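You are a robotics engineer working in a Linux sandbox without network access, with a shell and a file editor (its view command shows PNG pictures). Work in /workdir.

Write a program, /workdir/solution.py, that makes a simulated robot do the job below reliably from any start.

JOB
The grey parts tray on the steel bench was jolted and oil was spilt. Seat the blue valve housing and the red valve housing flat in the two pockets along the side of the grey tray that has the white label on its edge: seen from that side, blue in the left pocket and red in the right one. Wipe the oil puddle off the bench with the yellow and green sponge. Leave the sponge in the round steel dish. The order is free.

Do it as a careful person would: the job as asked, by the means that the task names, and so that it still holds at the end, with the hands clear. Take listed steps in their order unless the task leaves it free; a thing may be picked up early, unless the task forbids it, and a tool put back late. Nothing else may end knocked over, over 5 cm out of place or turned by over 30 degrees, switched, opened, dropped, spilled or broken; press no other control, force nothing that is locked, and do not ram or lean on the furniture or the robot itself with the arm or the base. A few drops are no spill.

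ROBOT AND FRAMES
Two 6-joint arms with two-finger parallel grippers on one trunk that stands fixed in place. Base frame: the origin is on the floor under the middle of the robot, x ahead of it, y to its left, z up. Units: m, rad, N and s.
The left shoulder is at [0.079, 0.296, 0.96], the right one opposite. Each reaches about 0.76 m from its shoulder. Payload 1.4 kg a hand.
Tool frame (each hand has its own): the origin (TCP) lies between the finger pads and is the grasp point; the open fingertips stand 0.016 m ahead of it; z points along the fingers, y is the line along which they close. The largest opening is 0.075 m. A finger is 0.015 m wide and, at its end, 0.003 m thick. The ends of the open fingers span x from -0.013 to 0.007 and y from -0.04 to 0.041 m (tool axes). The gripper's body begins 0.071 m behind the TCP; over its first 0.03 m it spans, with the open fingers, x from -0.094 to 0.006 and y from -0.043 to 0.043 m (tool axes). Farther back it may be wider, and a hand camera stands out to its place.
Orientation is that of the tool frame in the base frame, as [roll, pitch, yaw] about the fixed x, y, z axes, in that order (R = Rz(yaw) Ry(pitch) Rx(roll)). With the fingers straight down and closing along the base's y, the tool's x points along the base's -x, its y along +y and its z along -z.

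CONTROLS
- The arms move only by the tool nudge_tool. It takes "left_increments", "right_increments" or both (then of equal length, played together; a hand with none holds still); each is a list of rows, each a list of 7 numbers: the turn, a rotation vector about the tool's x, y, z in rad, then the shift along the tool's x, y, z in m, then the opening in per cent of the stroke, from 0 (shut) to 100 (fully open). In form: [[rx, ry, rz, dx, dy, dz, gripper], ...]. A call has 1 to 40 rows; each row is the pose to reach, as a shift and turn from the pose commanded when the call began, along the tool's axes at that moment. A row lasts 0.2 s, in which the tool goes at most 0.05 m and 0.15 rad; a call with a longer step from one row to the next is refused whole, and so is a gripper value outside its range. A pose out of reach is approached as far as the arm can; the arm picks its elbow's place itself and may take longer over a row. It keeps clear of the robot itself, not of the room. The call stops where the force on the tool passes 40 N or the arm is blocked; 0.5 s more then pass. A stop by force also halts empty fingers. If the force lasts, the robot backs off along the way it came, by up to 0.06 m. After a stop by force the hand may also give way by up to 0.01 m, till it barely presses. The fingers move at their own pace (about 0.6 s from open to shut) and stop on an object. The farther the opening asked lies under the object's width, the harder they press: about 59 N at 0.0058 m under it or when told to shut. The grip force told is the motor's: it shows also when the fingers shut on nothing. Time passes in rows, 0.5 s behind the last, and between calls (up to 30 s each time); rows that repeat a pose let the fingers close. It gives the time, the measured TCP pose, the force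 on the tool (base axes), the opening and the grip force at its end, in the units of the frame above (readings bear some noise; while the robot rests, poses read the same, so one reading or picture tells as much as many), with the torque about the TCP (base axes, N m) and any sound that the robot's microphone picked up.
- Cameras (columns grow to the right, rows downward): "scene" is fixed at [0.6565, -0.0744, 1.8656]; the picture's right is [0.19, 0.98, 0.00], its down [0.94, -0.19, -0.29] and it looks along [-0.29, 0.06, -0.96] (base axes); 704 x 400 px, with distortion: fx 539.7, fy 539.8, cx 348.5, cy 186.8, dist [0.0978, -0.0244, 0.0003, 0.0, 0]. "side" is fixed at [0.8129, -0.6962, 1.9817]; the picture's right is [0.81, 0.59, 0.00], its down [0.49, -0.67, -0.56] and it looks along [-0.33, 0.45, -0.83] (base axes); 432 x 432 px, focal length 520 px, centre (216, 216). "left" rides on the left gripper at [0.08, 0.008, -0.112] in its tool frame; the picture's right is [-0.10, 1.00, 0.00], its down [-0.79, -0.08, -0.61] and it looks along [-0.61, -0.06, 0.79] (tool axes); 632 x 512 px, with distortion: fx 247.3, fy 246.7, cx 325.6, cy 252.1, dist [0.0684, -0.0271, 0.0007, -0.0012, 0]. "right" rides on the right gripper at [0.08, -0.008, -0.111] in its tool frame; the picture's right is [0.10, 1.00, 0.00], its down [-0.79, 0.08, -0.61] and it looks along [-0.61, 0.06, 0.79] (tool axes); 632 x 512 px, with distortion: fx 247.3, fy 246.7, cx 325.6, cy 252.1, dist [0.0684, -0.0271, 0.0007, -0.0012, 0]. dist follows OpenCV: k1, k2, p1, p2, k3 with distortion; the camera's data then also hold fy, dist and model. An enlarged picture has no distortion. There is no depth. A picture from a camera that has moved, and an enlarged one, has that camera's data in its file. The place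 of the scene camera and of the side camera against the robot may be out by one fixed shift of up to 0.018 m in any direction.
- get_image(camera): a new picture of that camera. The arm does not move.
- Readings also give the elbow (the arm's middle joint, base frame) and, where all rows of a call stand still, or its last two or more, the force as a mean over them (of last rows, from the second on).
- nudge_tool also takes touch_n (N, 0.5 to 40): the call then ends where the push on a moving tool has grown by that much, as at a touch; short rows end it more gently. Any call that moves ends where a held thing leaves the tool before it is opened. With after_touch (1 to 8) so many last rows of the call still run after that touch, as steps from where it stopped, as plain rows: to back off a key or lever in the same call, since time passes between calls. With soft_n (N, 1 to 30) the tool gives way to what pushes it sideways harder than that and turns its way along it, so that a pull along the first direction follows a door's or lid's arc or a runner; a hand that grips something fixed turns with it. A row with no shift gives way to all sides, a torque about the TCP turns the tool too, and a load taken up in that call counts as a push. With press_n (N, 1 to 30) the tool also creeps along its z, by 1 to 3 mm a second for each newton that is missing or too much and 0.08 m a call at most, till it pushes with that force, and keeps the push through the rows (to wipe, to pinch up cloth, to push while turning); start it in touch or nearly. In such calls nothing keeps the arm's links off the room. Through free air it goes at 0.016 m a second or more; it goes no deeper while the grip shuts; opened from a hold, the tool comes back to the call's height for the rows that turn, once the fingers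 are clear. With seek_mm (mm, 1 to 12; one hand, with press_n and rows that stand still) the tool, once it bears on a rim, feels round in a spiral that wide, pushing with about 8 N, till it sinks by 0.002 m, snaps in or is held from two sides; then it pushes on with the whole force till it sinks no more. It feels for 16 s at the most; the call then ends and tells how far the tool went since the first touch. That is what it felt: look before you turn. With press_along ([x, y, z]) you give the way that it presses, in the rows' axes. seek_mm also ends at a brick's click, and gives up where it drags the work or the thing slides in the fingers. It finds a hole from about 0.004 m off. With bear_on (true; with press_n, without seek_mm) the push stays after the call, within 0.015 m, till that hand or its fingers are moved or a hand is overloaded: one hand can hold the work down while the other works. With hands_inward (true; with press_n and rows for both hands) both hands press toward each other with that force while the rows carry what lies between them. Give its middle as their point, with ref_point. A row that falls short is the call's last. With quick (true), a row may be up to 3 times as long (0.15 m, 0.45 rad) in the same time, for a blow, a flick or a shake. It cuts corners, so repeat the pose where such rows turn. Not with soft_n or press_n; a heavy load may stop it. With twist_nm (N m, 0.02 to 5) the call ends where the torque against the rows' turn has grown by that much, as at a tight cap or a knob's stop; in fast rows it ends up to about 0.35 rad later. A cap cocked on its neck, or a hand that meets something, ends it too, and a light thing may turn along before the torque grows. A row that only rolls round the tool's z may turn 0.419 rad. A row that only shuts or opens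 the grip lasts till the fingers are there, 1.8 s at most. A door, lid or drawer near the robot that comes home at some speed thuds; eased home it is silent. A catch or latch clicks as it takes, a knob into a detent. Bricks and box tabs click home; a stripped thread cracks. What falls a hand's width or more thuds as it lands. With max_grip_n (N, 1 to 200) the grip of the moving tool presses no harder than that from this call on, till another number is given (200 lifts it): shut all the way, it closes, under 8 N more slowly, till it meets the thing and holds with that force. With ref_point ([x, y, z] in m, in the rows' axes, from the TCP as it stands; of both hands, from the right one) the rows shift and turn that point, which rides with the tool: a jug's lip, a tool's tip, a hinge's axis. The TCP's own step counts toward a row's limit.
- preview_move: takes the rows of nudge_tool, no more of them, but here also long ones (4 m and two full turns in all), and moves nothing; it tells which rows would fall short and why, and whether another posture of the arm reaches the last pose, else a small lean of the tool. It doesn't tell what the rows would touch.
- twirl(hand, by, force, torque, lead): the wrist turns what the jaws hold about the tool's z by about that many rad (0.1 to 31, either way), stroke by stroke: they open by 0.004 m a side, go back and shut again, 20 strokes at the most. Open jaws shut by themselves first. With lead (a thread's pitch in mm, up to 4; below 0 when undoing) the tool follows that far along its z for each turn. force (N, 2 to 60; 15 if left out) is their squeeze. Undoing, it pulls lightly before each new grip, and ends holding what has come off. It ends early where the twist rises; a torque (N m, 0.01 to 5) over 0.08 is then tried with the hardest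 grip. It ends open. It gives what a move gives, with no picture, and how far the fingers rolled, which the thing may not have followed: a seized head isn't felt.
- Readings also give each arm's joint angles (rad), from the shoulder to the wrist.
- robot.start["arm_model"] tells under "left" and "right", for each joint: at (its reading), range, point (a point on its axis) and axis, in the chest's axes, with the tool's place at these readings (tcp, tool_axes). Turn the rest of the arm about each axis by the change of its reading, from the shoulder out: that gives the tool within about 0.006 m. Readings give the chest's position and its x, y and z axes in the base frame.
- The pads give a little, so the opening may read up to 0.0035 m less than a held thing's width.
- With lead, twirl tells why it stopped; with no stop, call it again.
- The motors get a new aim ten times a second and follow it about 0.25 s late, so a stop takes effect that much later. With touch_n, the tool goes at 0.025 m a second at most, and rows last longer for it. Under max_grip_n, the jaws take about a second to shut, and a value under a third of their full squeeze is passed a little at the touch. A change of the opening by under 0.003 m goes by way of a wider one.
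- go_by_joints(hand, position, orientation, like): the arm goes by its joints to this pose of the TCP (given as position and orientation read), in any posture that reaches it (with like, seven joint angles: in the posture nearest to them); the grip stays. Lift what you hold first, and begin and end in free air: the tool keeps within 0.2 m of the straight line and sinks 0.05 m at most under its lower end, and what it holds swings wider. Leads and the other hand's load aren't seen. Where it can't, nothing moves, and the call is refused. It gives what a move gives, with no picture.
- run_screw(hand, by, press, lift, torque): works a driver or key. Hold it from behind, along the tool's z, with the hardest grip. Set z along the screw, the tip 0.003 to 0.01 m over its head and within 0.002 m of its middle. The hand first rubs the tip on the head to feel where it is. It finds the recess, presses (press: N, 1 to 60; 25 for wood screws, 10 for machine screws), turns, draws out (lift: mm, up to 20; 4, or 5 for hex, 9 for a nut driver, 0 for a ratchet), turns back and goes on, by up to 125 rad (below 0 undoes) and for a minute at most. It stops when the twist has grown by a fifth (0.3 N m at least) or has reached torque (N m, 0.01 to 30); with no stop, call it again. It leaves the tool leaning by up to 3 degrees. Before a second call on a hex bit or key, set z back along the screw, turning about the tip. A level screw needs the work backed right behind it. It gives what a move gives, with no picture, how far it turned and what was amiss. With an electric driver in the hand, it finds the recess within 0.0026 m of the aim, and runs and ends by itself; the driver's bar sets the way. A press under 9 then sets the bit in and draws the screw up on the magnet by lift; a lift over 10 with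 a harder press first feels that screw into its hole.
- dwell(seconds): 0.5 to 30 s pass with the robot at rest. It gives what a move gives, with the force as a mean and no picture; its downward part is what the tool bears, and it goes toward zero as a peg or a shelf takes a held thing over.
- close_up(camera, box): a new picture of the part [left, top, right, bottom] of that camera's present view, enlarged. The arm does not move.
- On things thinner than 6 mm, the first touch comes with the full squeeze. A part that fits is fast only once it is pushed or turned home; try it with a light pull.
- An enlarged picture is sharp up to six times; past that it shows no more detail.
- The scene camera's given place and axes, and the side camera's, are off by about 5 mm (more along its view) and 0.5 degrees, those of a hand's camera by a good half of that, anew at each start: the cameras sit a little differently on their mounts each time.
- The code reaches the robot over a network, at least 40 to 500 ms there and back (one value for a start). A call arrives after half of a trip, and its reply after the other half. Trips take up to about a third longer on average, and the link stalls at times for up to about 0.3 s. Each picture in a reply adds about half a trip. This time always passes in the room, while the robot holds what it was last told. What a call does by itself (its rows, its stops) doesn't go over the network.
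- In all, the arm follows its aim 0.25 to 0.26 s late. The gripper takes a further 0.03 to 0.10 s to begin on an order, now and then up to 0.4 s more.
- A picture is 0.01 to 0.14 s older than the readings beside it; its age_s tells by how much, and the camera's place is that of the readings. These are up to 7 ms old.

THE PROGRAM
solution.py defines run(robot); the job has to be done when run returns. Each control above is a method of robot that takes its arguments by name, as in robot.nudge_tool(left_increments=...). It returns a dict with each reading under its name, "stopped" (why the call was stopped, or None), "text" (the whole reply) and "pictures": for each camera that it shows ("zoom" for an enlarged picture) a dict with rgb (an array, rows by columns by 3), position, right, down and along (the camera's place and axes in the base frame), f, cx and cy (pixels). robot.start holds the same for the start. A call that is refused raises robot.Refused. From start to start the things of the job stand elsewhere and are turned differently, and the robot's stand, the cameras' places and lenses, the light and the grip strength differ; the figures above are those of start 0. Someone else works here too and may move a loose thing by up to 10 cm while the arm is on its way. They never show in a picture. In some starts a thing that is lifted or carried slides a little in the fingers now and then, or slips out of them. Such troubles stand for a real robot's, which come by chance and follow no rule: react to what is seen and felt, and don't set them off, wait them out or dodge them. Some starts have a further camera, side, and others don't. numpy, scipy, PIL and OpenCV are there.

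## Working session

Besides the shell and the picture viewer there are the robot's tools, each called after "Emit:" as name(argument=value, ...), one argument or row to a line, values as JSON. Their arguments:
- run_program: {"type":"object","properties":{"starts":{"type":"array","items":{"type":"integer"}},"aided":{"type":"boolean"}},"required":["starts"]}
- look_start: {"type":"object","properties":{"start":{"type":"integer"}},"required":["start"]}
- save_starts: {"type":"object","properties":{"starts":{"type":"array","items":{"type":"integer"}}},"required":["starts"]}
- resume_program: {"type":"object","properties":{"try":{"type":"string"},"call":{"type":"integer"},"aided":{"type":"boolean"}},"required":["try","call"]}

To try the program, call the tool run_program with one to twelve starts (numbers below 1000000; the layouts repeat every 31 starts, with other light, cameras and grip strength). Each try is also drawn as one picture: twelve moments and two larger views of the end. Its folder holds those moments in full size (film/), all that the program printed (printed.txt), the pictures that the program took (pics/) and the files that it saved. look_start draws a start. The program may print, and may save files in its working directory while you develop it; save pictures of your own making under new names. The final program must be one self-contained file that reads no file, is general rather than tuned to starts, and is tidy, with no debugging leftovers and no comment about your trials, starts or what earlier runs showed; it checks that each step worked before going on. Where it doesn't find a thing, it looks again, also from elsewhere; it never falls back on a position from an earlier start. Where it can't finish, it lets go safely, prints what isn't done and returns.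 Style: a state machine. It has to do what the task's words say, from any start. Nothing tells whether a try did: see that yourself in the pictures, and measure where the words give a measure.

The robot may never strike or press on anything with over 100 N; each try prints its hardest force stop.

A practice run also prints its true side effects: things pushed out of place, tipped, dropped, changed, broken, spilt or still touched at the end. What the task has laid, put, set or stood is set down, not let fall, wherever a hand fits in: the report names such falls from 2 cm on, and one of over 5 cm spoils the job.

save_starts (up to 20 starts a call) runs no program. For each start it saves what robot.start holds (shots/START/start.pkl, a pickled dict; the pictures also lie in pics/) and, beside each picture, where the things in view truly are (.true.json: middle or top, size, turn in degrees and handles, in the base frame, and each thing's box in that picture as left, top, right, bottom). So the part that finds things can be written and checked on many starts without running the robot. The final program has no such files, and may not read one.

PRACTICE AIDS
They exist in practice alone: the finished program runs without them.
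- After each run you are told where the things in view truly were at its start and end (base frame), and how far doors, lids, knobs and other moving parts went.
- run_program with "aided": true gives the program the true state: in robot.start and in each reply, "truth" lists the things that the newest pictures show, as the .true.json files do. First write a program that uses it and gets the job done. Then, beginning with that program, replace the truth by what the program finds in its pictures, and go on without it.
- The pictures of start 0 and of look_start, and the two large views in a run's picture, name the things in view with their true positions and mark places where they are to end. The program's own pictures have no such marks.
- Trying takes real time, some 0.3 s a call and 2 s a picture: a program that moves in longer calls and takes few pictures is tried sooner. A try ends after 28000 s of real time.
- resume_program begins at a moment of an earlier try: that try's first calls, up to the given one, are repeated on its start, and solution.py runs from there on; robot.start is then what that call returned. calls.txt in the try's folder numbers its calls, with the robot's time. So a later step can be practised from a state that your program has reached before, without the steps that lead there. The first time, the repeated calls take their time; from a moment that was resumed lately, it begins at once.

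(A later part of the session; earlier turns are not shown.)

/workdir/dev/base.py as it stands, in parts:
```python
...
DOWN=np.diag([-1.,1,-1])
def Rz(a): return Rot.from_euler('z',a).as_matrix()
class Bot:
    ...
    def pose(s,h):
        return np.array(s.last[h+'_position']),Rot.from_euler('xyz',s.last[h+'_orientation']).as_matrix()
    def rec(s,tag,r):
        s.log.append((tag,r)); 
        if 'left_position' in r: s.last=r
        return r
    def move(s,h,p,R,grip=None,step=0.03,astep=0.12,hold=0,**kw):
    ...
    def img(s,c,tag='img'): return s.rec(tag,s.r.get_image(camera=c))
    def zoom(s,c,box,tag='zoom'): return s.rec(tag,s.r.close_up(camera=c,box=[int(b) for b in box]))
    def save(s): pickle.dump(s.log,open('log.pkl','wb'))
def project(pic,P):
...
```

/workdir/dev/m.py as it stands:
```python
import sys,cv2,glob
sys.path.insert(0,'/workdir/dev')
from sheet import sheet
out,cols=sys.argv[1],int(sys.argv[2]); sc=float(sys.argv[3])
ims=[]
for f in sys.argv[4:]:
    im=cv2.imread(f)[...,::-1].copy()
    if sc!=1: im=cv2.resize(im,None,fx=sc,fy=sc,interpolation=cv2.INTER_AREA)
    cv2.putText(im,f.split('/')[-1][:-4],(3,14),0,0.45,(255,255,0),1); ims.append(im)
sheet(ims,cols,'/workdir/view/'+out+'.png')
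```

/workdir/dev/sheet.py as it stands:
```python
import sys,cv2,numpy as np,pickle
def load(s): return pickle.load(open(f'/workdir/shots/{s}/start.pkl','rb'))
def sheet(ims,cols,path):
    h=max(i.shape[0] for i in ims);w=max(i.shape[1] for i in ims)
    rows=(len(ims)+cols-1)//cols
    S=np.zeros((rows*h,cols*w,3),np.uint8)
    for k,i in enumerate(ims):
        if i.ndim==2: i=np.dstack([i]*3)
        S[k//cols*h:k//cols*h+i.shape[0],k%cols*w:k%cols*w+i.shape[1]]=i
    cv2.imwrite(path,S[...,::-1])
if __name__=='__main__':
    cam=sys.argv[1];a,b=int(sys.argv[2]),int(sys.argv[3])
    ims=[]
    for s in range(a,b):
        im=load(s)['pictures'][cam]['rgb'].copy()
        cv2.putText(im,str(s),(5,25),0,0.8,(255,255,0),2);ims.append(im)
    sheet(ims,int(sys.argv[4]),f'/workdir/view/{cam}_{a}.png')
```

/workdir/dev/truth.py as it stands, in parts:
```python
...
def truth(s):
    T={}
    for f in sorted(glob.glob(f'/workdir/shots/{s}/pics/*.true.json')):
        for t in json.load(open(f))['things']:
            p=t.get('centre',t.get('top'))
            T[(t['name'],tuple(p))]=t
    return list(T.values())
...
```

View /workdir/view/a.png

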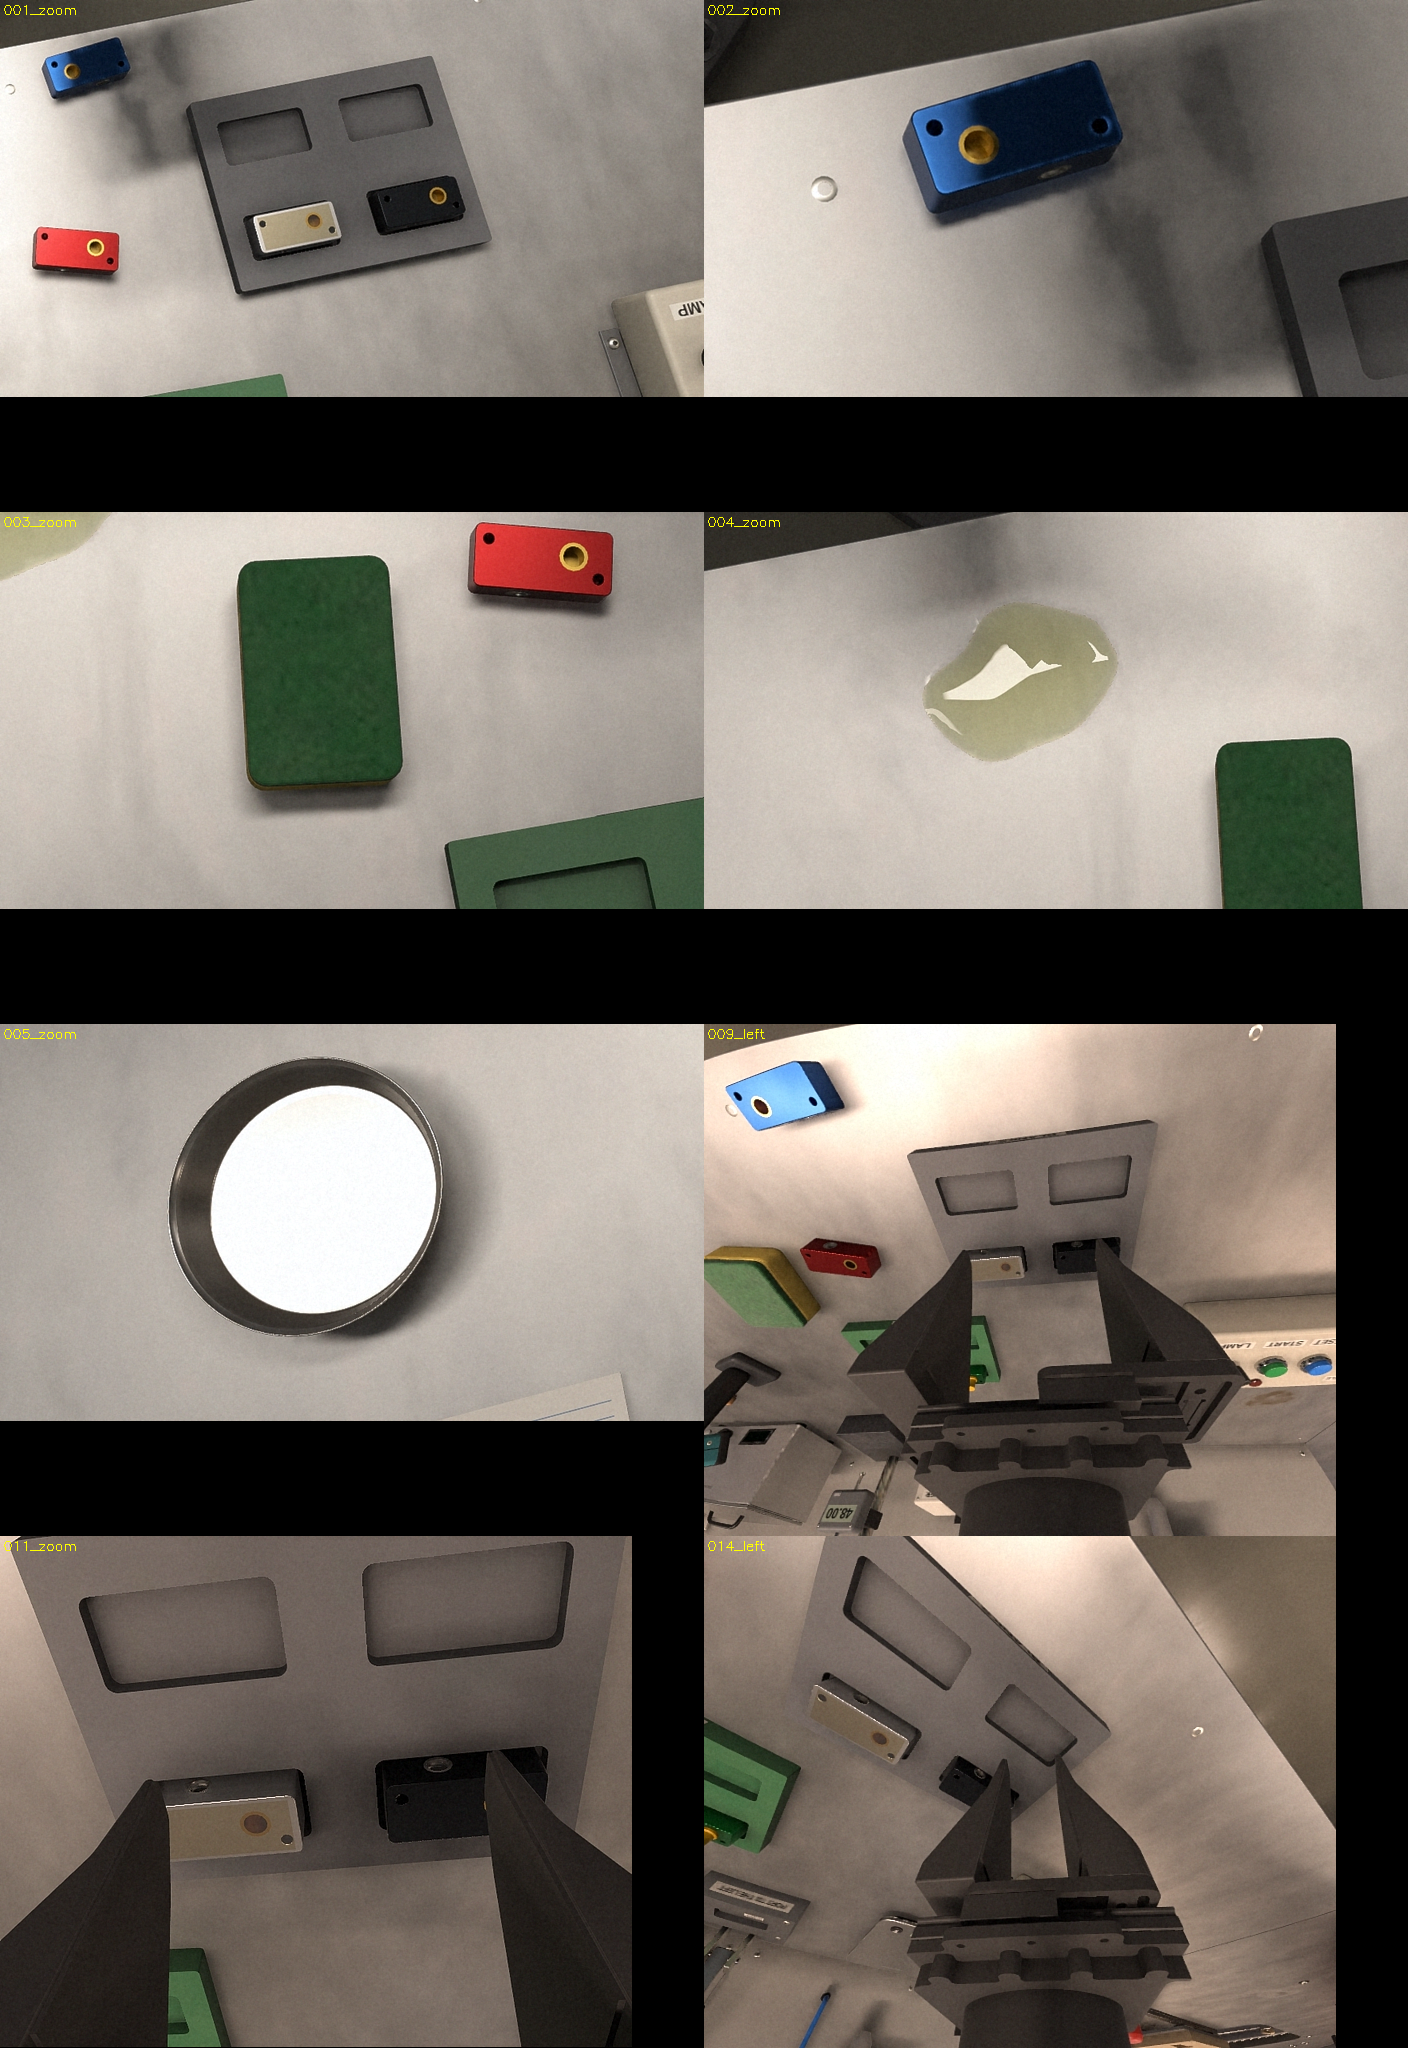

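```bash
cd /workdir; cat > dev/err0.py <<'E'
import sys,json; sys.path.insert(0,'/workdir/dev')
from base import *; from sheet import load
from scipy.optimize import least_squares
import itertools
def corr(pic,x,c):
    R=Rot.from_rotvec(x[:3]).as_matrix(); q=dict(pic)
    q['position']=c+R@(pic['position']-c)+x[3:]
    for k in('right','down','along'): q[k]=R@pic[k]
    return q
for s in range(20):
    d=load(s)
    for cam in('left','right','scene'):
        pic=d['pictures'][cam]; H,W=pic['rgb'].shape[:2]
        T=[t for t in json.load(open(f'shots/{s}/pics/000_{cam}.true.json'))['things'] if 'box' in t and t['name'] in('valve housing','part tray') and t['box'][0]>2 and t['box'][2]<W-2 and t['box'][3]<H-2]
        if len(T)<3: continue
        c=np.array(d[cam+'_position']) if cam!='scene' else np.array([.5,0,.8])
        def res(x):
            q=corr(pic,x,c); o=[]
            for t in T:
                P=np.array(list(itertools.product((-.5,.5),repeat=3)))*t['size']@Rz(np.radians(t['yaw'])).T+t['centre']
                u=project(q,P); o+=list(np.r_[u.min(0),u.max(0)]-t['box'])
            return np.r_[o,x[3:]/0.02,x[:3]/(0.1 if cam!='scene' else .01)]
        r=least_squares(res,np.zeros(6),loss='soft_l1')
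        print(s,cam.ljust(5),len(T),'deg',np.degrees(r.x[:3]).round(1),'mm',(r.x[3:]*1000).round(0),'rms',np.sqrt(np.mean(r.fun**2)).round(2))
E
python3 dev/err0.py
```

```text
0 left  5 deg [-2.3  0.4 -1.5] mm [2. 7. 6.] rms 1.95
0 right 5 deg [-0.2 -0.1 -0.2] mm [-7. -5.  3.] rms 14.77
0 scene 5 deg [-0.1 -0.1 -0.2] mm [20. 11. -6.] rms 0.51
1 left  8 deg [-2.  -3.   3.5] mm [-1. -2.  1.] rms 5.94
1 right 5 deg [-2.6 -1.4 -0.5] mm [  7.  -6. -11.] rms 17.29
1 scene 5 deg [-0.2 -0.2 -0.1] mm [  7. -10.  -7.] rms 0.43
2 left  5 deg [ 0.3 -2.   2.4] mm [-3. 13. 11.] rms 7.45
2 right 5 deg [-3.4 -4.9  0.8] mm [-20.  -1.   3.] rms 14.87
2 scene 5 deg [-0.2 -0.   0. ] mm [-12. -13.  -7.] rms 0.47
3 left  7 deg [-2.3  3.3  4.1] mm [-1. -2.  7.] rms 10.65
3 right 4 deg [-3.5 -2.4  0.1] mm [-17.  -3.  -3.] rms 17.94
3 scene 5 deg [-0.2 -0.  -0.4] mm [ -8. -12. -14.] rms 0.49
4 left  6 deg [-1.7 -2.8 -2.3] mm [-3.  1.  4.] rms 3.15
4 right 4 deg [-4.6 -3.  -0.8] mm [-11.  -5.   2.] rms 3.64
4 scene 4 deg [-0.  -0.1  0.2] mm [17. 11. 16.] rms 0.59
5 left  4 deg [-3.8 -1.8 -0.7] mm [-3. -3.  5.] rms 3.12
5 right 4 deg [ 0.1 -0.5 -3. ] mm [-13.  13.   6.] rms 8.91
5 scene 5 deg [-0.  -0.   0.1] mm [-12.   0.   9.] rms 0.43
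6 left  6 deg [ 1.4  0.4 -0.6] mm [0. 3. 3.] rms 4.25
6 right 4 deg [-1.7 -2.4 -1.7] mm [ 4.  1. -7.] rms 16.26
6 scene 6 deg [ 0.3 -0.1 -0.1] mm [-3. 14.  1.] rms 1.23
7 left  7 deg [ 0.1  0.7 -0.3] mm [-4.  6.  7.] rms 4.48
7 right 6 deg [ 0.8 -1.6 -0.1] mm [  2. -13.  -5.] rms 12.24
7 scene 5 deg [-0.1 -0.1  0.2] mm [ 7. -3.  1.] rms 0.39
8 left  4 deg [-1.7  2.5  0.3] mm [ 0.  4. -2.] rms 0.53
8 right 4 deg [-1.4  0.6  1.5] mm [-5. -5. 14.] rms 6.22
8 scene 3 deg [-0.  -0.1  0.6] mm [-4. -2.  2.] rms 0.47
9 left  3 deg [-3.4  1.2  1. ] mm [ 1. -6. -6.] rms 16.89
9 right 3 deg [ 0.1  3.8 -1.2] mm [ 12. -18.  15.] rms 1.3
9 scene 5 deg [-0.1  0.  -0.2] mm [-2. -0.  2.] rms 0.4
10 left  6 deg [-1.   1.9 -0.6] mm [-5.  6.  6.] rms 4.09
10 right 5 deg [-1.2  0.8 -4.3] mm [-1. -3.  8.] rms 1.34
10 scene 7 deg [-0.1  0.1  0. ] mm [-16. -10.  -3.] rms 2.71
11 left  6 deg [-0.7  1.6  0.5] mm [-1.  4.  1.] rms 2.51
11 right 4 deg [-0.8 -2.9 -0.4] mm [ -9. -13. -10.] rms 16.7
11 scene 7 deg [-0.1 -0.  -0.6] mm [ 17. -10. -10.] rms 0.58
12 left  4 deg [-2.9  0.8 -2.5] mm [ 2. -1.  5.] rms 1.4
12 right 3 deg [-6.2  9.7 -6.3] mm [ -4. -18.  90.] rms 2.1
12 scene 5 deg [-0.2 -0.  -0.3] mm [-4. -9.  1.] rms 0.59
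13 left  5 deg [ 0.1 -0.5 -0.6] mm [0. 1. 2.] rms 6.22
13 right 4 deg [-1.1  0.2  3.6] mm [-20.  -0.  38.] rms 7.73
13 scene 5 deg [-0. -0.  0.] mm [ -5. -14.  -6.] rms 0.42
14 left  4 deg [1.9 0.9 1.6] mm [1. 9. 7.] rms 2.41
14 right 3 deg [-2.9  3.   3.4] mm [ -0. -20.  40.] rms 5.75
14 scene 5 deg [-0.1  0.   0.4] mm [-16.   6. -12.] rms 0.53
15 left  6 deg [-2.3  2.6  2.4] mm [-2.  2.  2.] rms 6.21
15 right 5 deg [ 1.7 -5.1  1.1] mm [-2.  7.  4.] rms 13.37
15 scene 7 deg [ 0.   0.1 -0.1] mm [ -4.  -7. -11.] rms 0.54
16 left  5 deg [-2.8 -2.3  0.3] mm [-8. -7.  2.] rms 8.15
16 right 4 deg [-2.3  0.4 -1.1] mm [-10.   1.  25.] rms 1.01
16 scene 5 deg [-0.   0.  -0.2] mm [ -4.  -1. -11.] rms 0.35
17 left  6 deg [-1.1 -1.7 -0.8] mm [3. 5. 4.] rms 2.17
17 right 6 deg [ 3.8 -0.8 -1.4] mm [-6.  7. -2.] rms 12.16
17 scene 6 deg [-0.   0.1  0.1] mm [-9.  2. -3.] rms 0.98
18 left  5 deg [1.4 6.8 1.2] mm [ 4. 12. 13.] rms 5.17
18 right 4 deg [-0.6  1.2 -5.7] mm [-5. -1. 14.] rms 1.19
18 scene 5 deg [-0.  -0.  -0.9] mm [ 5. -7. -1.] rms 0.64
19 left  4 deg [-1.6 -0.8 -5.4] mm [4. 4. 1.] rms 1.84
19 right 3 deg [-1.9  2.5 10.7] mm [  14. -135.   14.] rms 8.02
19 scene 4 deg [-0.1  0.  -0.1] mm [ 3. 21. -1.] rms 0.42
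```

```bash
cd /workdir; cat > dev/kin.py <<'E'
import sys; sys.path.insert(0,'/workdir/dev')
from base import *; from sheet import load; from truth import truth
class Kin:
    def __init__(s,start,h):
        m=start['arm_model'][h]; c=np.array(start['chest position'])
        k=[0,1,3,4,5,6]
        s.at=np.array(m['at'])[k]; s.lim=np.array(m['range'])[k]; s.pt=np.array(m['point'])[k]+c; s.ax=np.array(m['axis'])[k]
        s.ax/=np.linalg.norm(s.ax,axis=1)[:,None]
        s.tcp=np.array(m['tcp'])+c; s.R=Rot.from_matrix(np.array(m['tool_axes']).T).as_matrix()
    def fk(s,q):
        R=np.eye(3);t=np.zeros(3);P=[];A=[]
        for p,a,d in zip(s.pt,s.ax,q-s.at):
            P.append(R@p+t);A.append(R@a)
            Q=cv2.Rodrigues(a*d)[0]; t=t+R@(p-Q@p); R=R@Q
        return R@s.tcp+t,R@s.R,np.array(P),np.array(A)
    def ik(s,p,R,q=None):
        q=s.at.copy() if q is None else q.copy()
        for i in range(40):
            p0,R0,P,A=s.fk(q); e=np.r_[p-p0,0.2*cv2.Rodrigues(R@R0.T)[0].ravel()]
            if np.linalg.norm(e)<2e-4: return q
            J=np.r_[np.cross(A,p0-P).T,0.2*A.T]
            dq=J.T@np.linalg.solve(J@J.T+1e-4*np.eye(6),e); dq*=min(1,0.5/np.abs(dq).max())
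            q=np.clip(q+dq,s.lim[:,0],s.lim[:,1])
        return None
def sponge_yaw(t):
    c=np.array(t['corners'])[:,:2]; e=[c[1]-c[0],c[2]-c[1]]; e=max(e,key=np.linalg.norm); return np.arctan2(e[1],e[0])
if __name__=='__main__':
  for s in range(31):
    d=load(s); K={h:Kin(d,h) for h in('left','right')}; o=[]
    for t in truth(s):
        if t['name']=='valve housing' and t['centre'][2]<0.815: h='left';yaw=np.radians(t['yaw'])
        elif t['name']=='sponge': h='right';yaw=sponge_yaw(t); sp=np.array(t['centre'])
        else: continue
        p=np.array(t['centre'])+[0,0,0.012]; best=None
        rad=p[:2]-K[h].pt[0][:2]; ra=np.arctan2(rad[1],rad[0])
        rel=(yaw-ra+np.pi/2)%np.pi-np.pi/2
        res=[]
        for mode in('pitch','any'):
          best=None
          for tilt in range(0,50,3):
            for y in (ra+rel,ra+rel-np.sign(rel)*np.pi):
                R0=Rz(y)@DOWN
                for ax in ([R0[:,1],-R0[:,1]] if mode=='pitch' else [np.array([np.sin(ra),-np.cos(ra),0])]):
                    q=K[h].ik(p,Rot.from_rotvec(ax*np.radians(tilt)).as_matrix()@R0)
                    if q is not None and q[2]>0.3 and abs(q[5])<1.95: best=tilt
            if best is not None: break
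          res.append(best)
        o.append(f"{t['name'][:3]} d={np.linalg.norm(rad):.3f} rel={np.degrees(rel):4.0f} {res}")
    tr=[t for t in truth(s) if t['name']=='grey tray first pocket'][0]['top']
    reader=np.array([tr[0]+0.25,tr[1]-0.526])
    print(s,' | '.join(o),'reader',(reader-sp[:2]).round(3))
E
python3 dev/kin.py
```

```text
0 val d=0.361 rel= -62 [0, 0] | val d=0.501 rel= -86 [0, 0] | spo d=0.591 rel= -41 [33, 24] reader [ 0.167 -0.168]
1 val d=0.389 rel=  41 [0, 0] | val d=0.502 rel=  40 [6, 3] | spo d=0.557 rel=  73 [33, 6] reader [ 0.129 -0.123]
2 val d=0.418 rel= -15 [0, 0] | val d=0.487 rel= -36 [0, 0] | spo d=0.503 rel=  59 [3, 3] reader [ 0.151 -0.145]
3 val d=0.375 rel=  21 [0, 0] | val d=0.473 rel= -49 [0, 0] | spo d=0.477 rel=  -7 [0, 0] reader [ 0.311 -0.218]
4 val d=0.414 rel= -17 [0, 0] | val d=0.504 rel=  -9 [6, 6] | spo d=0.522 rel=   9 [12, 12] reader [ 0.148 -0.134]
5 val d=0.437 rel=  64 [0, 0] | val d=0.562 rel=  35 [21, 18] | spo d=0.489 rel=  -2 [3, 3] reader [ 0.258 -0.172]
6 val d=0.314 rel= -76 [0, 0] | val d=0.493 rel= -13 [3, 3] | spo d=0.528 rel=  34 [12, 12] reader [ 0.27  -0.249]
7 val d=0.424 rel= -86 [0, 0] | val d=0.510 rel=  18 [9, 9] | spo d=0.412 rel=   1 [0, 0] reader [ 0.321 -0.188]
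8 val d=0.375 rel=  19 [0, 0] | val d=0.555 rel=  16 [18, 18] | spo d=0.515 rel= -68 [0, 0] reader [ 0.289 -0.202]
9 val d=0.356 rel=  41 [0, 0] | val d=0.495 rel=  68 [0, 0] | spo d=0.602 rel=  23 [30, 30] reader [ 0.155 -0.17 ]
10 val d=0.383 rel=  23 [0, 0] | val d=0.500 rel=  27 [6, 6] | spo d=0.431 rel= -38 [0, 0] reader [ 0.294 -0.237]
11 val d=0.432 rel= -89 [0, 0] | val d=0.504 rel=  65 [0, 0] | spo d=0.510 rel= -84 [0, 0] reader [ 0.172 -0.153]
12 val d=0.437 rel=  18 [0, 0] | val d=0.516 rel=  11 [9, 9] | spo d=0.600 rel=  81 [None, 18] reader [ 0.106 -0.118]
13 val d=0.370 rel=  -9 [0, 0] | val d=0.528 rel= -14 [12, 12] | spo d=0.540 rel=  15 [15, 15] reader [ 0.252 -0.198]
14 val d=0.366 rel= -17 [0, 0] | val d=0.498 rel=  43 [3, 3] | spo d=0.579 rel=  61 [21, 21] reader [ 0.133 -0.081]
15 val d=0.380 rel=  -3 [0, 0] | val d=0.556 rel=  86 [None, 9] | spo d=0.407 rel= -59 [0, 0] reader [ 0.293 -0.199]
16 val d=0.395 rel=   6 [0, 0] | val d=0.469 rel= -63 [0, 0] | spo d=0.548 rel= -26 [18, 15] reader [ 0.117 -0.129]
17 val d=0.408 rel= -62 [0, 0] | val d=0.514 rel= -89 [0, 0] | spo d=0.473 rel=  45 [0, 0] reader [ 0.24  -0.188]
18 val d=0.354 rel=  41 [0, 0] | val d=0.523 rel=  48 [12, 9] | spo d=0.557 rel= -49 [24, 15] reader [ 0.244 -0.215]
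19 val d=0.470 rel= -21 [0, 0] | val d=0.569 rel= -17 [21, 21] | spo d=0.500 rel= -56 [3, 3] reader [ 0.305 -0.187]
20 val d=0.392 rel=   6 [0, 0] | val d=0.514 rel=  30 [9, 9] | spo d=0.500 rel=  23 [6, 6] reader [ 0.175 -0.188]
21 val d=0.432 rel= -73 [0, 0] | val d=0.523 rel= -22 [12, 12] | spo d=0.537 rel=  24 [15, 15] reader [ 0.102 -0.112]
22 val d=0.369 rel= -37 [0, 0] | val d=0.483 rel= -88 [0, 0] | spo d=0.544 rel= -68 [3, 3] reader [ 0.144 -0.122]
23 val d=0.430 rel=  39 [0, 0] | val d=0.514 rel= -42 [9, 6] | spo d=0.509 rel=  26 [9, 6] reader [ 0.289 -0.193]
24 val d=0.316 rel= -55 [0, 0] | val d=0.482 rel=  42 [0, 0] | spo d=0.540 rel=  75 [9, 3] reader [ 0.186 -0.179]
25 val d=0.357 rel=  20 [0, 0] | val d=0.512 rel= -42 [9, 6] | spo d=0.536 rel= -23 [15, 15] reader [ 0.155 -0.176]
26 val d=0.373 rel=  80 [0, 0] | val d=0.517 rel= -47 [9, 6] | spo d=0.571 rel=  42 [27, 21] reader [ 0.197 -0.178]
27 val d=0.385 rel=  87 [0, 0] | val d=0.491 rel= -41 [0, 0] | spo d=0.442 rel=  28 [0, 0] reader [ 0.272 -0.179]
28 val d=0.426 rel=  32 [0, 0] | val d=0.479 rel= -67 [0, 0] | spo d=0.530 rel= -88 [None, 3] reader [ 0.156 -0.165]
29 val d=0.398 rel= -46 [0, 0] | val d=0.545 rel= -86 [None, 6] | spo d=0.445 rel=  12 [0, 0] reader [ 0.26  -0.218]
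30 val d=0.458 rel=  30 [0, 0] | val d=0.593 rel= -90 [None, 18] | spo d=0.635 rel=  52 [None, 33] reader [ 0.121 -0.126]
```

```bash
cd /workdir; python3 - <<'E'
base=open('dev/base.py').read()
kin=open('dev/kin.py').read()
kin=kin[kin.index('class Kin'):kin.index("if __name__")]
open('dev/probe_head.py','w').write(base+kin+'''
def plan(K,p,yaw,mode):
    rad=p[:2]-K.pt[0][:2]; ra=np.arctan2(rad[1],rad[0]); rel=(yaw-ra+np.pi/2)%np.pi-np.pi/2
    for tilt in range(0,50,3):
        for y in (ra+rel,ra+rel-np.sign(rel)*np.pi):
            R0=Rz(y)@DOWN
            for ax in [R0[:,1],-R0[:,1]]+([np.array([np.sin(ra),-np.cos(ra),0])] if tilt<10 else []):
                R=Rot.from_rotvec(ax*np.radians(tilt)).as_matrix()@R0
                qs=[K.ik(p+[0,0,dz],R) for dz in(0,0.05)]
                if all(q is not None and q[2]>0.3 and abs(q[5])<1.95 for q in qs): return R,y,tilt
def zoom_at(b,h,P,w,tag):
    pic=b.img(h,tag)['pictures'][h]; u,v=project(pic,P)[0]
    b.zoom(h,[max(0,u-w),max(0,v-w*0.81),min(632,u+w),min(512,v+w*0.81)],tag+'_z')
''')
E
cat dev/probe_head.py > solution.py; cat >> solution.py <<'E'
def run(robot):
    b=Bot(robot); b.rec('start',robot.start)
    T=robot.start['truth']; T=T['things'] if isinstance(T,dict) else T
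    K={h:Kin(robot.start,h) for h in('left','right')}
    try:
        b.move('left',[0.22,0.48,1.0],Rz(0.8)@DOWN); b.move('right',[0.22,-0.48,1.0],Rz(-0.8)@DOWN)
        b.img('scene','parked')
        H=sorted([t for t in T if t['name']=='valve housing' and t['centre'][2]<0.815],key=lambda t:t['centre'][0])
        for t,name,psi in zip(H,('first','second'),(1.57,-1.57)):
            pk=np.array([x for x in T if x['name']==f'grey tray {name} pocket'][0]['top'])
            c=np.array(t['centre']); R,y,tilt=plan(K['left'],c+[0,0,0.012],np.radians(t['yaw']),0); print('plan',y,tilt)
            b.move('left',c+[0,0,0.12]-R[:,2]*[0.1,0.1,0],R,grip=70)
            for k in range(2): b.move('left',c+[0,0,0.012]-0.06*R[:,2],R)
            zoom_at(b,'left',c,110,'hover_'+name)
            for k in range(2): b.move('left',c+[0,0,0.016],R)
            zoom_at(b,'left',c,130,'at_'+name)
            r=b.move('left',c+[0,0,0.016],R,grip=0,hold=4); print(r['text'][:300])
            zoom_at(b,'left',c,130,'shut_'+name)
            b.move('left',c+[0,0,0.07],R)
            zoom_at(b,'left',b.pose('left')[0],130,'held_'+name)
            R2=Rz(psi-y)@R
            b.move('left',pk+[0,0,0.08],R2)
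            for dz in(0.06,0.045):
                for k in range(2): b.move('left',pk+[0,0,dz],R2)
                b.img('left','over_'+name)
            b.zoom('left',[120,0,530,332],'over_z')
            r=b.move('left',pk+[0,0,0.02],R2,step=0.003,touch_n=8); print(r['text'][:300])
            b.img('left','down_'+name)
            p,_=b.pose('left'); b.move('left',p,R2,grip=60,hold=3)
            b.move('left',p+[0,0,0.08],R2); b.img('left','after_'+name)
        b.move('left',[0.22,0.48,1.0],Rz(0.8)@DOWN)
        b.img('scene','parked2')
    finally: b.save()
E
```

```text
(no output)
```

Emit:
run_program(
  starts=[0,8],
  aided=true,
)

```text
start 0: the program crashed; ended at 40 s after 36 calls; force stops 0; side effects: sponge was laid on the spill, not wiped over it; picture: runs/004_start0/film.png
truly, at the start (base frame, m): valve housing middle [0.395, 0.166, 0.811], turned 96.0 degrees; grey tray first pocket top [0.474, 0.377, 0.808], turned -90.0 degrees; valve housing middle [0.529, 0.125, 0.811], turned -106.0 degrees; grey tray second pocket top [0.474, 0.283, 0.808], turned -90.0 degrees; sponge middle [0.557, 0.019, 0.816]; screw dish top [0.523, -0.407, 0.814], turned -76.0 degrees; part tray middle [0.51, 0.33, 0.808], turned -90.0 degrees; valve housing middle [0.546, 0.283, 0.819], turned -90.0 degrees; valve housing middle [0.546, 0.377, 0.819], turned -90.0 degrees; part tray middle [0.712, 0.15, 0.808], turned -92.0 degrees
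truly, at the end (base frame, m): valve housing middle [0.472, 0.376, 0.819], turned -91.0 degrees; grey tray first pocket top [0.474, 0.377, 0.808], turned -90.0 degrees; valve housing middle [0.529, 0.125, 0.811], turned -106.0 degrees; grey tray second pocket top [0.474, 0.283, 0.808], turned -90.0 degrees; sponge middle [0.557, 0.019, 0.816]; screw dish top [0.523, -0.407, 0.814], turned -76.0 degrees; part tray middle [0.51, 0.33, 0.808], turned -90.0 degrees; valve housing middle [0.546, 0.283, 0.819], turned -90.0 degrees; valve housing middle [0.546, 0.377, 0.819], turned -90.0 degrees; cell lamp switch middle [0.695, 0.532, 0.867], turned to 90.0 degrees (shut 0.0, open 90.0); dust plug middle [0.748, 0.209, 0.835], turned -92.0 degrees; part tray middle [0.712, 0.15, 0.808], turned -92.0 degrees; valve housing middle [0.75, 0.196, 0.819], turned -92.0 degrees; start button middle [0.695, 0.582, 0.862], slid to -0.0 (shut 0.0, open 0.004); dust plug middle [0.745, 0.115, 0.835], turned -92.0 degrees; valve housing middle [0.746, 0.102, 0.819], turned -92.0 degrees
truly, parts that move: cell lamp switch turns from 0 (shut) to 90 (open) degrees: 90 at the start, 90 to 90 on the way, 90 at the end; start button slides from 0 (shut) to 4 (open) mm: -0 at the start, -0 to -0 on the way, -0 at the end; reset button slides from 0 (shut) to 4 (open) mm: -0 at the start, -0 to -0 on the way, -0 at the end
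3  0.2631] F [-5.0, -1.6, -0.1] open 0.0274 58.7 None []
left t 28.0 err mm [1.3 1.5 2.9] deg [ 0.1151 -0.2629  0.3202] F [-5.1, -1.6, 1.3] open 0.0274 58.8 None []
left t 28.8 err mm [-0.2  0.3 -0.7] deg [-0.0001  0.034   0.2631] F [0.6, -0.1, 0.3] open 0.0274 59.3 None []
left t 32.2 err mm [-2.5 -0.7  8.5] deg [-0.2853  0.6075 -0.1394] F [-2.2, -0.1, -0.5] open 0.0274 59.0 stopped in row 9 (left hand): the force on the tool changed by as much as was asked; the commanded pose now lies on the row's line, as far along as the tool got []
clock: 32.2
left_position: [0.4715, 0.3763, 0.8365]
left_orientation: [3.131, -0.005, -1.574]
left_force: [-2.2, -0.1, -0.5]
left_wrist_torque: [-0.03, 0.03, 0.01]
left_opening: 0.0274
left_grasp_force: 59.0
left_joint angles: [-0.286, 0.717, 0.0, 1.428, 1.009, 1.569, 1.283]
left_elbow: [0.2462, 0.3
left t 34.0 err mm [ 1.7  0.8 -2. ] deg [-0.1147 -0.0337 -0.1379] F [3.1, 0.2, -0.2] open 0.0454 0.1 None []
left t 35.2 err mm [-3.3 -1.9 -5.4] deg [-0.285   0.7221 -0.1397] F [-0.2, -0.3, -2.3] open 0.0454 0.0 None []
plan -1.8500490071139892 0
left t 37.3 err mm [-45.4 199.1 -12.1] deg [  -0.3219   -0.057  -127.9151] F [5.1, 0.8, 0.4] open 0.0524 0.0 None []
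left t 38.2 err mm [-45.2 199.3  35.8] deg [  -0.3219   -0.057  -127.9151] F [3.3, 1.3, 0.3] open 0.0524 0.0 None []
left t 39.0 err mm [-45.2 199.3  35.8] deg [  -0.3219   -0.057  -127.9151] F [3.2, 0.4, 0.1] open 0.0524 0.1 None []
Traceback (most recent call last):
  File "solution.py", line 88, in run
    zoom_at(b,'left',c,110,'hover_'+name)
    ~~~~~~~^^^^^^^^^^^^^^^^^^^^^^^^^^^^^^
  File "solution.py", line 74, in zoom_at
    b.zoom(h,[max(0,u-w),max(0,v-w*0.81),min(632,u+w),min(512,v+w*0.81)],tag+'_z')
    ~~~~~~^^^^^^^^^^^^^^^^^^^^^^^^^^^^^^^^^^^^^^^^^^^^^^^^^^^^^^^^^^^^^^^^^^^^^^^^
  File "solution.py", line 28, in zoom
    def zoom(s,c,box,tag='zoom'): return s.rec(tag,s.r.close_up(camera=c,box=[int(b) for b in box]))
                                                   ~~~~~~~~~~~~^^^^^^^^^^^^^^^^^^^^^^^^^^^^^^^^^^^^
Refused: -10 is not a number from 0 to 512

start 8: the program ran to its end; ended at 57 s after 61 calls; force stops 0; side effects: blank tray was pushed out of place; blank tray is still touched; sponge was laid on the spill, not wiped over it; blank tray does not stay where it was left; blank does not stay where it was left; picture: runs/004_start8/film.png
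truly, at the start (base frame, m): valve housing middle [0.397, 0.137, 0.811], turned -7.0 degrees; grey tray first pocket top [0.474, 0.377, 0.808], turned -90.0 degrees; valve housing middle [0.592, 0.144, 0.811], turned 0.0 degrees; grey tray second pocket top [0.474, 0.283, 0.808], turned -90.0 degrees; sponge middle [0.435, 0.053, 0.816]; screw dish top [0.468, -0.318, 0.814], turned 172.0 degrees; part tray middle [0.51, 0.33, 0.808], turned -90.0 degrees; valve housing middle [0.546, 0.283, 0.819], turned -90.0 degrees; valve housing middle [0.546, 0.377, 0.819], turned -90.0 degrees; steel parts dish middle [0.468, -0.318, 0.821], turned 172.0 degrees
truly, at the end (base frame, m): valve housing middle [0.17, 0.419, 1.018], turned -138.0 degrees; grey tray first pocket top [0.168, 0.412, 1.009], turned 42.0 degrees; valve housing middle [0.579, 0.161, 0.811], turned 49.0 degrees; grey tray second pocket top [0.234, 0.472, 0.979], turned 42.0 degrees; sponge middle [0.435, 0.053, 0.816]; screw dish top [0.468, -0.318, 0.814], turned 172.0 degrees; part tray middle [0.176, 0.467, 0.991], turned 42.0 degrees; valve housing middle [0.187, 0.529, 0.982], turned 42.0 degrees; valve housing middle [0.121, 0.469, 1.012], turned 43.0 degrees; steel parts dish middle [0.468, -0.318, 0.821], turned 172.0 degrees
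truly, parts that move: cell lamp switch turns from 0 (shut) to 90 (open) degrees: 90 at the start, 90 to 90 on the way, 90 at the end; start button slides from 0 (shut) to 4 (open) mm: -0 at the start, -0 to -0 on the way, -0 at the end; reset button slides from 0 (shut) to 4 (open) mm: -0 at the start, -0 to -0 on the way, -0 at the end
.0446 0.1 None []
plan 0.0 21
left t 33.2 err mm [ 0.8368  0.9    11.4   ] deg [-0.0834 -1.6892  0.0573] F [-11.7, 4.9, -3.1] open 0.0526 0.2 None []
left t 34.5 err mm [-1.9979 -0.9     2.0852] deg [ 0.4058 -0.086  -0.1642] F [-13.3, 3.7, -1.6] open 0.0526 0.1 None []
left t 35.3 err mm [-0.3979 -0.6    -0.0148] deg [ 0.1921 -0.0279 -0.132 ] F [-8.6, 3.1, -1.4] open 0.0526 0.1 None []
left t 36.5 err mm [-0.7  0.3 -0.1] deg [-0.0858  0.2014  0.2879] F [-12.5, 3.2, -1.5] open 0.0526 0.0 None []
left t 37.2 err mm [ 1.3 -0.4 -0.5] deg [-0.2991 -0.0281  0.0909] F [6.8, -3.5, 0.9] open 0.0526 0.1 None []
left t 39.0 err mm [ 0.8 -0.9 -0.7] deg [-0.1922 -0.1993 -0.1654] F [7.5, -3.3, 3.5] open 0.0274 51.0 None []
clock: 39.0
left_position: [0.5928, 0.1431, 0.8263]
left_orientation: [-3.138, 0.37, 3.14]
left_force: [7.5, -3.3, 3.5]
left_mean force: [8.93, -3.08, 2.45]
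left_wrist_torque: [0.03, 0.15, 0.04]
left_opening: 0.0274
left_grasp_force: 51.0
left_joint angles: [0.295, 1.131, 0.0, 0.705, 0.949, 1.672, 0
left t 40.5 err mm [ 1.4  0.3 11.8] deg [-0.5625 -1.5177 -0.1337] F [-6.9, 1.9, 0.2] open 0.0 34.5 None []
left t 41.4 err mm [ 114.5 -137.6   -8.7] deg [ 0.3588  0.4075 89.7359] F [-6.2, 1.9, -0.8] open 0.0 34.5 stopped in row 1 (left hand): the held thing left the tool; the commanded pose is now the measured one []
left t 44.8 err mm [ 1.  -0.5 -4.7] deg [0.4852 0.7302 0.0911] F [5.0, -0.9, 0.1] open 0.0 34.3 None []
left t 45.6 err mm [-1.8  1.6 -0.1] deg [0.1993 0.4609 0.3061] F [4.9, 0.0, -0.8] open 0.0 33.9 None []
left t 46.4 err mm [0.9 1.2 7.1] deg [ 0.086  -0.6739 -0.0051] F [-3.2, -0.5, 0.2] open 0.0 35.2 None []
left t 47.2 err mm [-0.1  0.3  1. ] deg [ 0.029  -0.2993 -0.263 ] F [-4.0, -0.7, 0.8] open 0.0 34.7 None []
left t 49.8 err mm [ 0.5 -1.9  0.8] deg [-0.2013 -0.4585 -0.3724] F [-3.6, 0.4, 1.3] open 0.0 34.2 None []
clock: 49.8
left_position: [0.4745, 0.2811, 0.8288]
left_orientation: [3.133, 0.37, 1.562]
left_force: [-3.6, 0.4, 1.3]
left_wrist_torque: [0.03, 0.01, -0.04]
left_opening: 0.0
left_grasp_force: 34.2
left_joint angles: [0.0, 0.651, 0.0, 1.552, 0.934, 1.201, -1.578]
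left_elbow: [0.2399, 0.3, 1.1701]

left t 51.3 err mm [ 0.  -0.4 -0.4] deg [-0.4289 -0.1913 -0.1887] F [-6.4, 0.5, 1.3] open 0.0267 0.0 None []
left t 52.5 err mm [-11.2  -2.8 -30.4] deg [-0.594   5.0397  0.4072] F [-4.5, -0.2, -8.0] open 0.0267 0.1 None []
left t 57.2 err mm [11.2  4.5 -1.6] deg [ 0.5088 -5.5278 -0.843 ] F [2.5, 4.6, -4.0] open 0.0267 0.0 None []
```

```bash
cd /workdir; ls runs/004_start8 runs/004_start8/pics/*.png; cat runs/004_start8/printed.txt | cut -c1-220 | grep -v '^left_' | head -40; python3 dev/m.py a 3 0.7 $(ls runs/004_start8/pics/*.png | grep -v 000_ | head -12)
```

```text
runs/004_start8/pics/000_left.png
runs/004_start8/pics/000_right.png
runs/004_start8/pics/000_scene.png
runs/004_start8/pics/000_side.png
runs/004_start8/pics/004_scene.png
runs/004_start8/pics/009_left.png
runs/004_start8/pics/010_zoom.png
runs/004_start8/pics/013_left.png
runs/004_start8/pics/014_zoom.png
runs/004_start8/pics/016_left.png
runs/004_start8/pics/017_zoom.png
runs/004_start8/pics/020_left.png
runs/004_start8/pics/021_zoom.png
runs/004_start8/pics/026_left.png
runs/004_start8/pics/029_left.png
runs/004_start8/pics/030_zoom.png
runs/004_start8/pics/032_left.png
runs/004_start8/pics/036_left.png
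runs/004_start8/pics/041_left.png
runs/004_start8/pics/042_zoom.png
runs/004_start8/pics/045_left.png
runs/004_start8/pics/046_zoom.png
runs/004_start8/pics/049_left.png
runs/004_start8/pics/050_zoom.png
runs/004_start8/pics/052_left.png
runs/004_start8/pics/053_zoom.png
runs/004_start8/pics/058_left.png
runs/004_start8/pics/061_left.png
runs/004_start8/pics/062_zoom.png
runs/004_start8/pics/065_left.png
runs/004_start8/pics/068_left.png
runs/004_start8/pics/071_scene.png

runs/004_start8:
calls.txt
film
film.png
log.pkl
pics
printed.txt
solution.py
left t 2.4 err mm [ 1.2 -0.1  1.4] deg [ 0.2281 -0.094   0.0914] F [-1.8, -1.9, -0.2] open 0.075 0.1 None []
right t 6.0 err mm [-2.6  3.  -2.4] deg [0.1469 0.0954 0.0233] F [-2.5, 3.7, -3.8] open 0.075 0.0 None []
plan -0.12217304763960313 0
left t 9.4 err mm [-5.2 -1.2  2. ] deg [-0.5364 -0.3398  0.3753] F [-7.2, 3.7, -2.8] open 0.053 0.1 None []
left t 10.5 err mm [ 1.8 -2.7  4.4] deg [-0.3323 -0.0736 -0.3681] F [4.5, -1.8, 2.1] open 0.053 0.1 None []
left t 11.3 err mm [ 0.1  1.3 -1.8] deg [-0.0125  0.1748 -0.1959] F [1.0, -1.8, 1.5] open 0.053 0.0 None []
left t 12.5 err mm [ 3.7  0.7 -0.1] deg [-0.0687 -0.2802 -0.0241] F [0.4, 0.2, 2.9] open 0.053 0.0 None []
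left t 13.3 err mm [-3.4  1.9 -4.5] deg [ 0.4598  0.6356 -0.1982] F [-4.3, 2.0, -0.9] open 0.053 0.1 None []
left t 15.2 err mm [-2.7  1.6 -4.2] deg [0.3869 0.5303 0.2035] F [-1.5, -0.1, 0.8] open 0.0275 51.2 None []
clock: 15.2
left t 16.4 err mm [ 0.5  1.5 -5.1] deg [0.2521 0.3737 0.319 ] F [0.1, -0.4, -2.3] open 0.0275 50.7 None []
left t 20.3 err mm [ 0.9 -2.6  8.1] deg [ 0.1665 -0.7228 -0.7693] F [-1.6, -0.6, 0.4] open 0.0275 51.3 None []
left t 21.1 err mm [ 3.3 -1.   4.2] deg [-0.0003 -0.6069  0.034 ] F [-2.8, -0.8, 1.5] open 0.0275 50.8 None []
left t 21.9 err mm [ 0.7 -0.5  0.3] deg [-0.1146 -0.0912  0.034 ] F [0.7, 0.6, 1.1] open 0.0275 51.1 None []
left t 22.8 err mm [-0.8  0.5  0.1] deg [-0.1144 -0.206   0.206 ] F [3.4, 1.2, 1.2] open 0.0275 51.0 None []
left t 23.6 err mm [-2.5 -0.8 -3.5] deg [-0.2868  0.6641  0.1469] F [-1.5, -1.5, -0.8] open 0.0275 51.7 None []
left t 26.0 err mm [2.  1.  4.1] deg [ 0.0002 -0.3204  0.1485] F [-0.9, -0.2, 0.6] open 0.0275 50.9 None []
clock: 26.0
left t 27.5 err mm [-2.4 -0.9 -0.3] deg [-0.1143  0.2633 -0.0236] F [-3.7, -0.9, 1.1] open 0.0446 0.0 None []
left t 28.7 err mm [  0.6   0.7 -12.4] deg [-0.2859  1.18    0.031 ] F [3.1, 0.2, -0.9] open 0.0446 0.1 None []
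plan 0.0 21
left t 33.2 err mm [ 0.8368  0.9    11.4   ] deg [-0.0834 -1.6892  0.0573] F [-11.7, 4.9, -3.1] open 0.0526 0.2 None []
left t 34.5 err mm [-1.9979 -0.9     2.0852] deg [ 0.4058 -0.086  -0.1642] F [-13.3, 3.7, -1.6] open 0.0526 0.1 None []
left t 35.3 err mm [-0.3979 -0.6    -0.0148] deg [ 0.1921 -0.0279 -0.132 ] F [-8.6, 3.1, -1.4] open 0.0526 0.1 None []
left t 36.5 err mm [-0.7  0.3 -0.1] deg [-0.0858  0.2014  0.2879] F [-12.5, 3.2, -1.5] open 0.0526 0.0 None []
left t 37.2 err mm [ 1.3 -0.4 -0.5] deg [-0.2991 -0.0281  0.0909] F [6.8, -3.5, 0.9] open 0.0526 0.1 None []
left t 39.0 err mm [ 0.8 -0.9 -0.7] deg [-0.1922 -0.1993 -0.1654] F [7.5, -3.3, 3.5] open 0.0274 51.0 None []
clock: 39.0
left t 40.5 err mm [ 1.4  0.3 11.8] deg [-0.5625 -1.5177 -0.1337] F [-6.9, 1.9, 0.2] open 0.0 34.5 None []
left t 41.4 err mm [ 114.5 -137.6   -8.7] deg [ 0.3588  0.4075 89.7359] F [-6.2, 1.9, -0.8] open 0.0 34.5 stopped in row 1 (left hand): the held thing left the tool; the commanded pose is now the measured one []
left t 44.8 err mm [ 1.  -0.5 -4.7] deg [0.4852 0.7302 0.0911] F [5.0, -0.9, 0.1] open 0.0 34.3 None []
left t 45.6 err mm [-1.8  1.6 -0.1] deg [0.1993 0.4609 0.3061] F [4.9, 0.0, -0.8] open 0.0 33.9 None []
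left t 46.4 err mm [0.9 1.2 7.1] deg [ 0.086  -0.6739 -0.0051] F [-3.2, -0.5, 0.2] open 0.0 35.2 None []
left t 47.2 err mm [-0.1  0.3  1. ] deg [ 0.029  -0.2993 -0.263 ] F [-4.0, -0.7, 0.8] open 0.0 34.7 None []
left t 49.8 err mm [ 0.5 -1.9  0.8] deg [-0.2013 -0.4585 -0.3724] F [-3.6, 0.4, 1.3] open 0.0 34.2 None []
clock: 49.8

left t 51.3 err mm [ 0.  -0.4 -0.4] deg [-0.4289 -0.1913 -0.1887] F [-6.4, 0.5, 1.3] open 0.0267 0.0 None []
left t 52.5 err mm [-11.2  -2.8 -30.4] deg [-0.594   5.0397  0.4072] F [-4.5, -0.2, -8.0] open 0.0267 0.1 None []
left t 57.2 err mm [11.2  4.5 -1.6] deg [ 0.5088 -5.5278 -0.843 ] F [2.5, 4.6, -4.0] open 0.0267 0.0 None []
```

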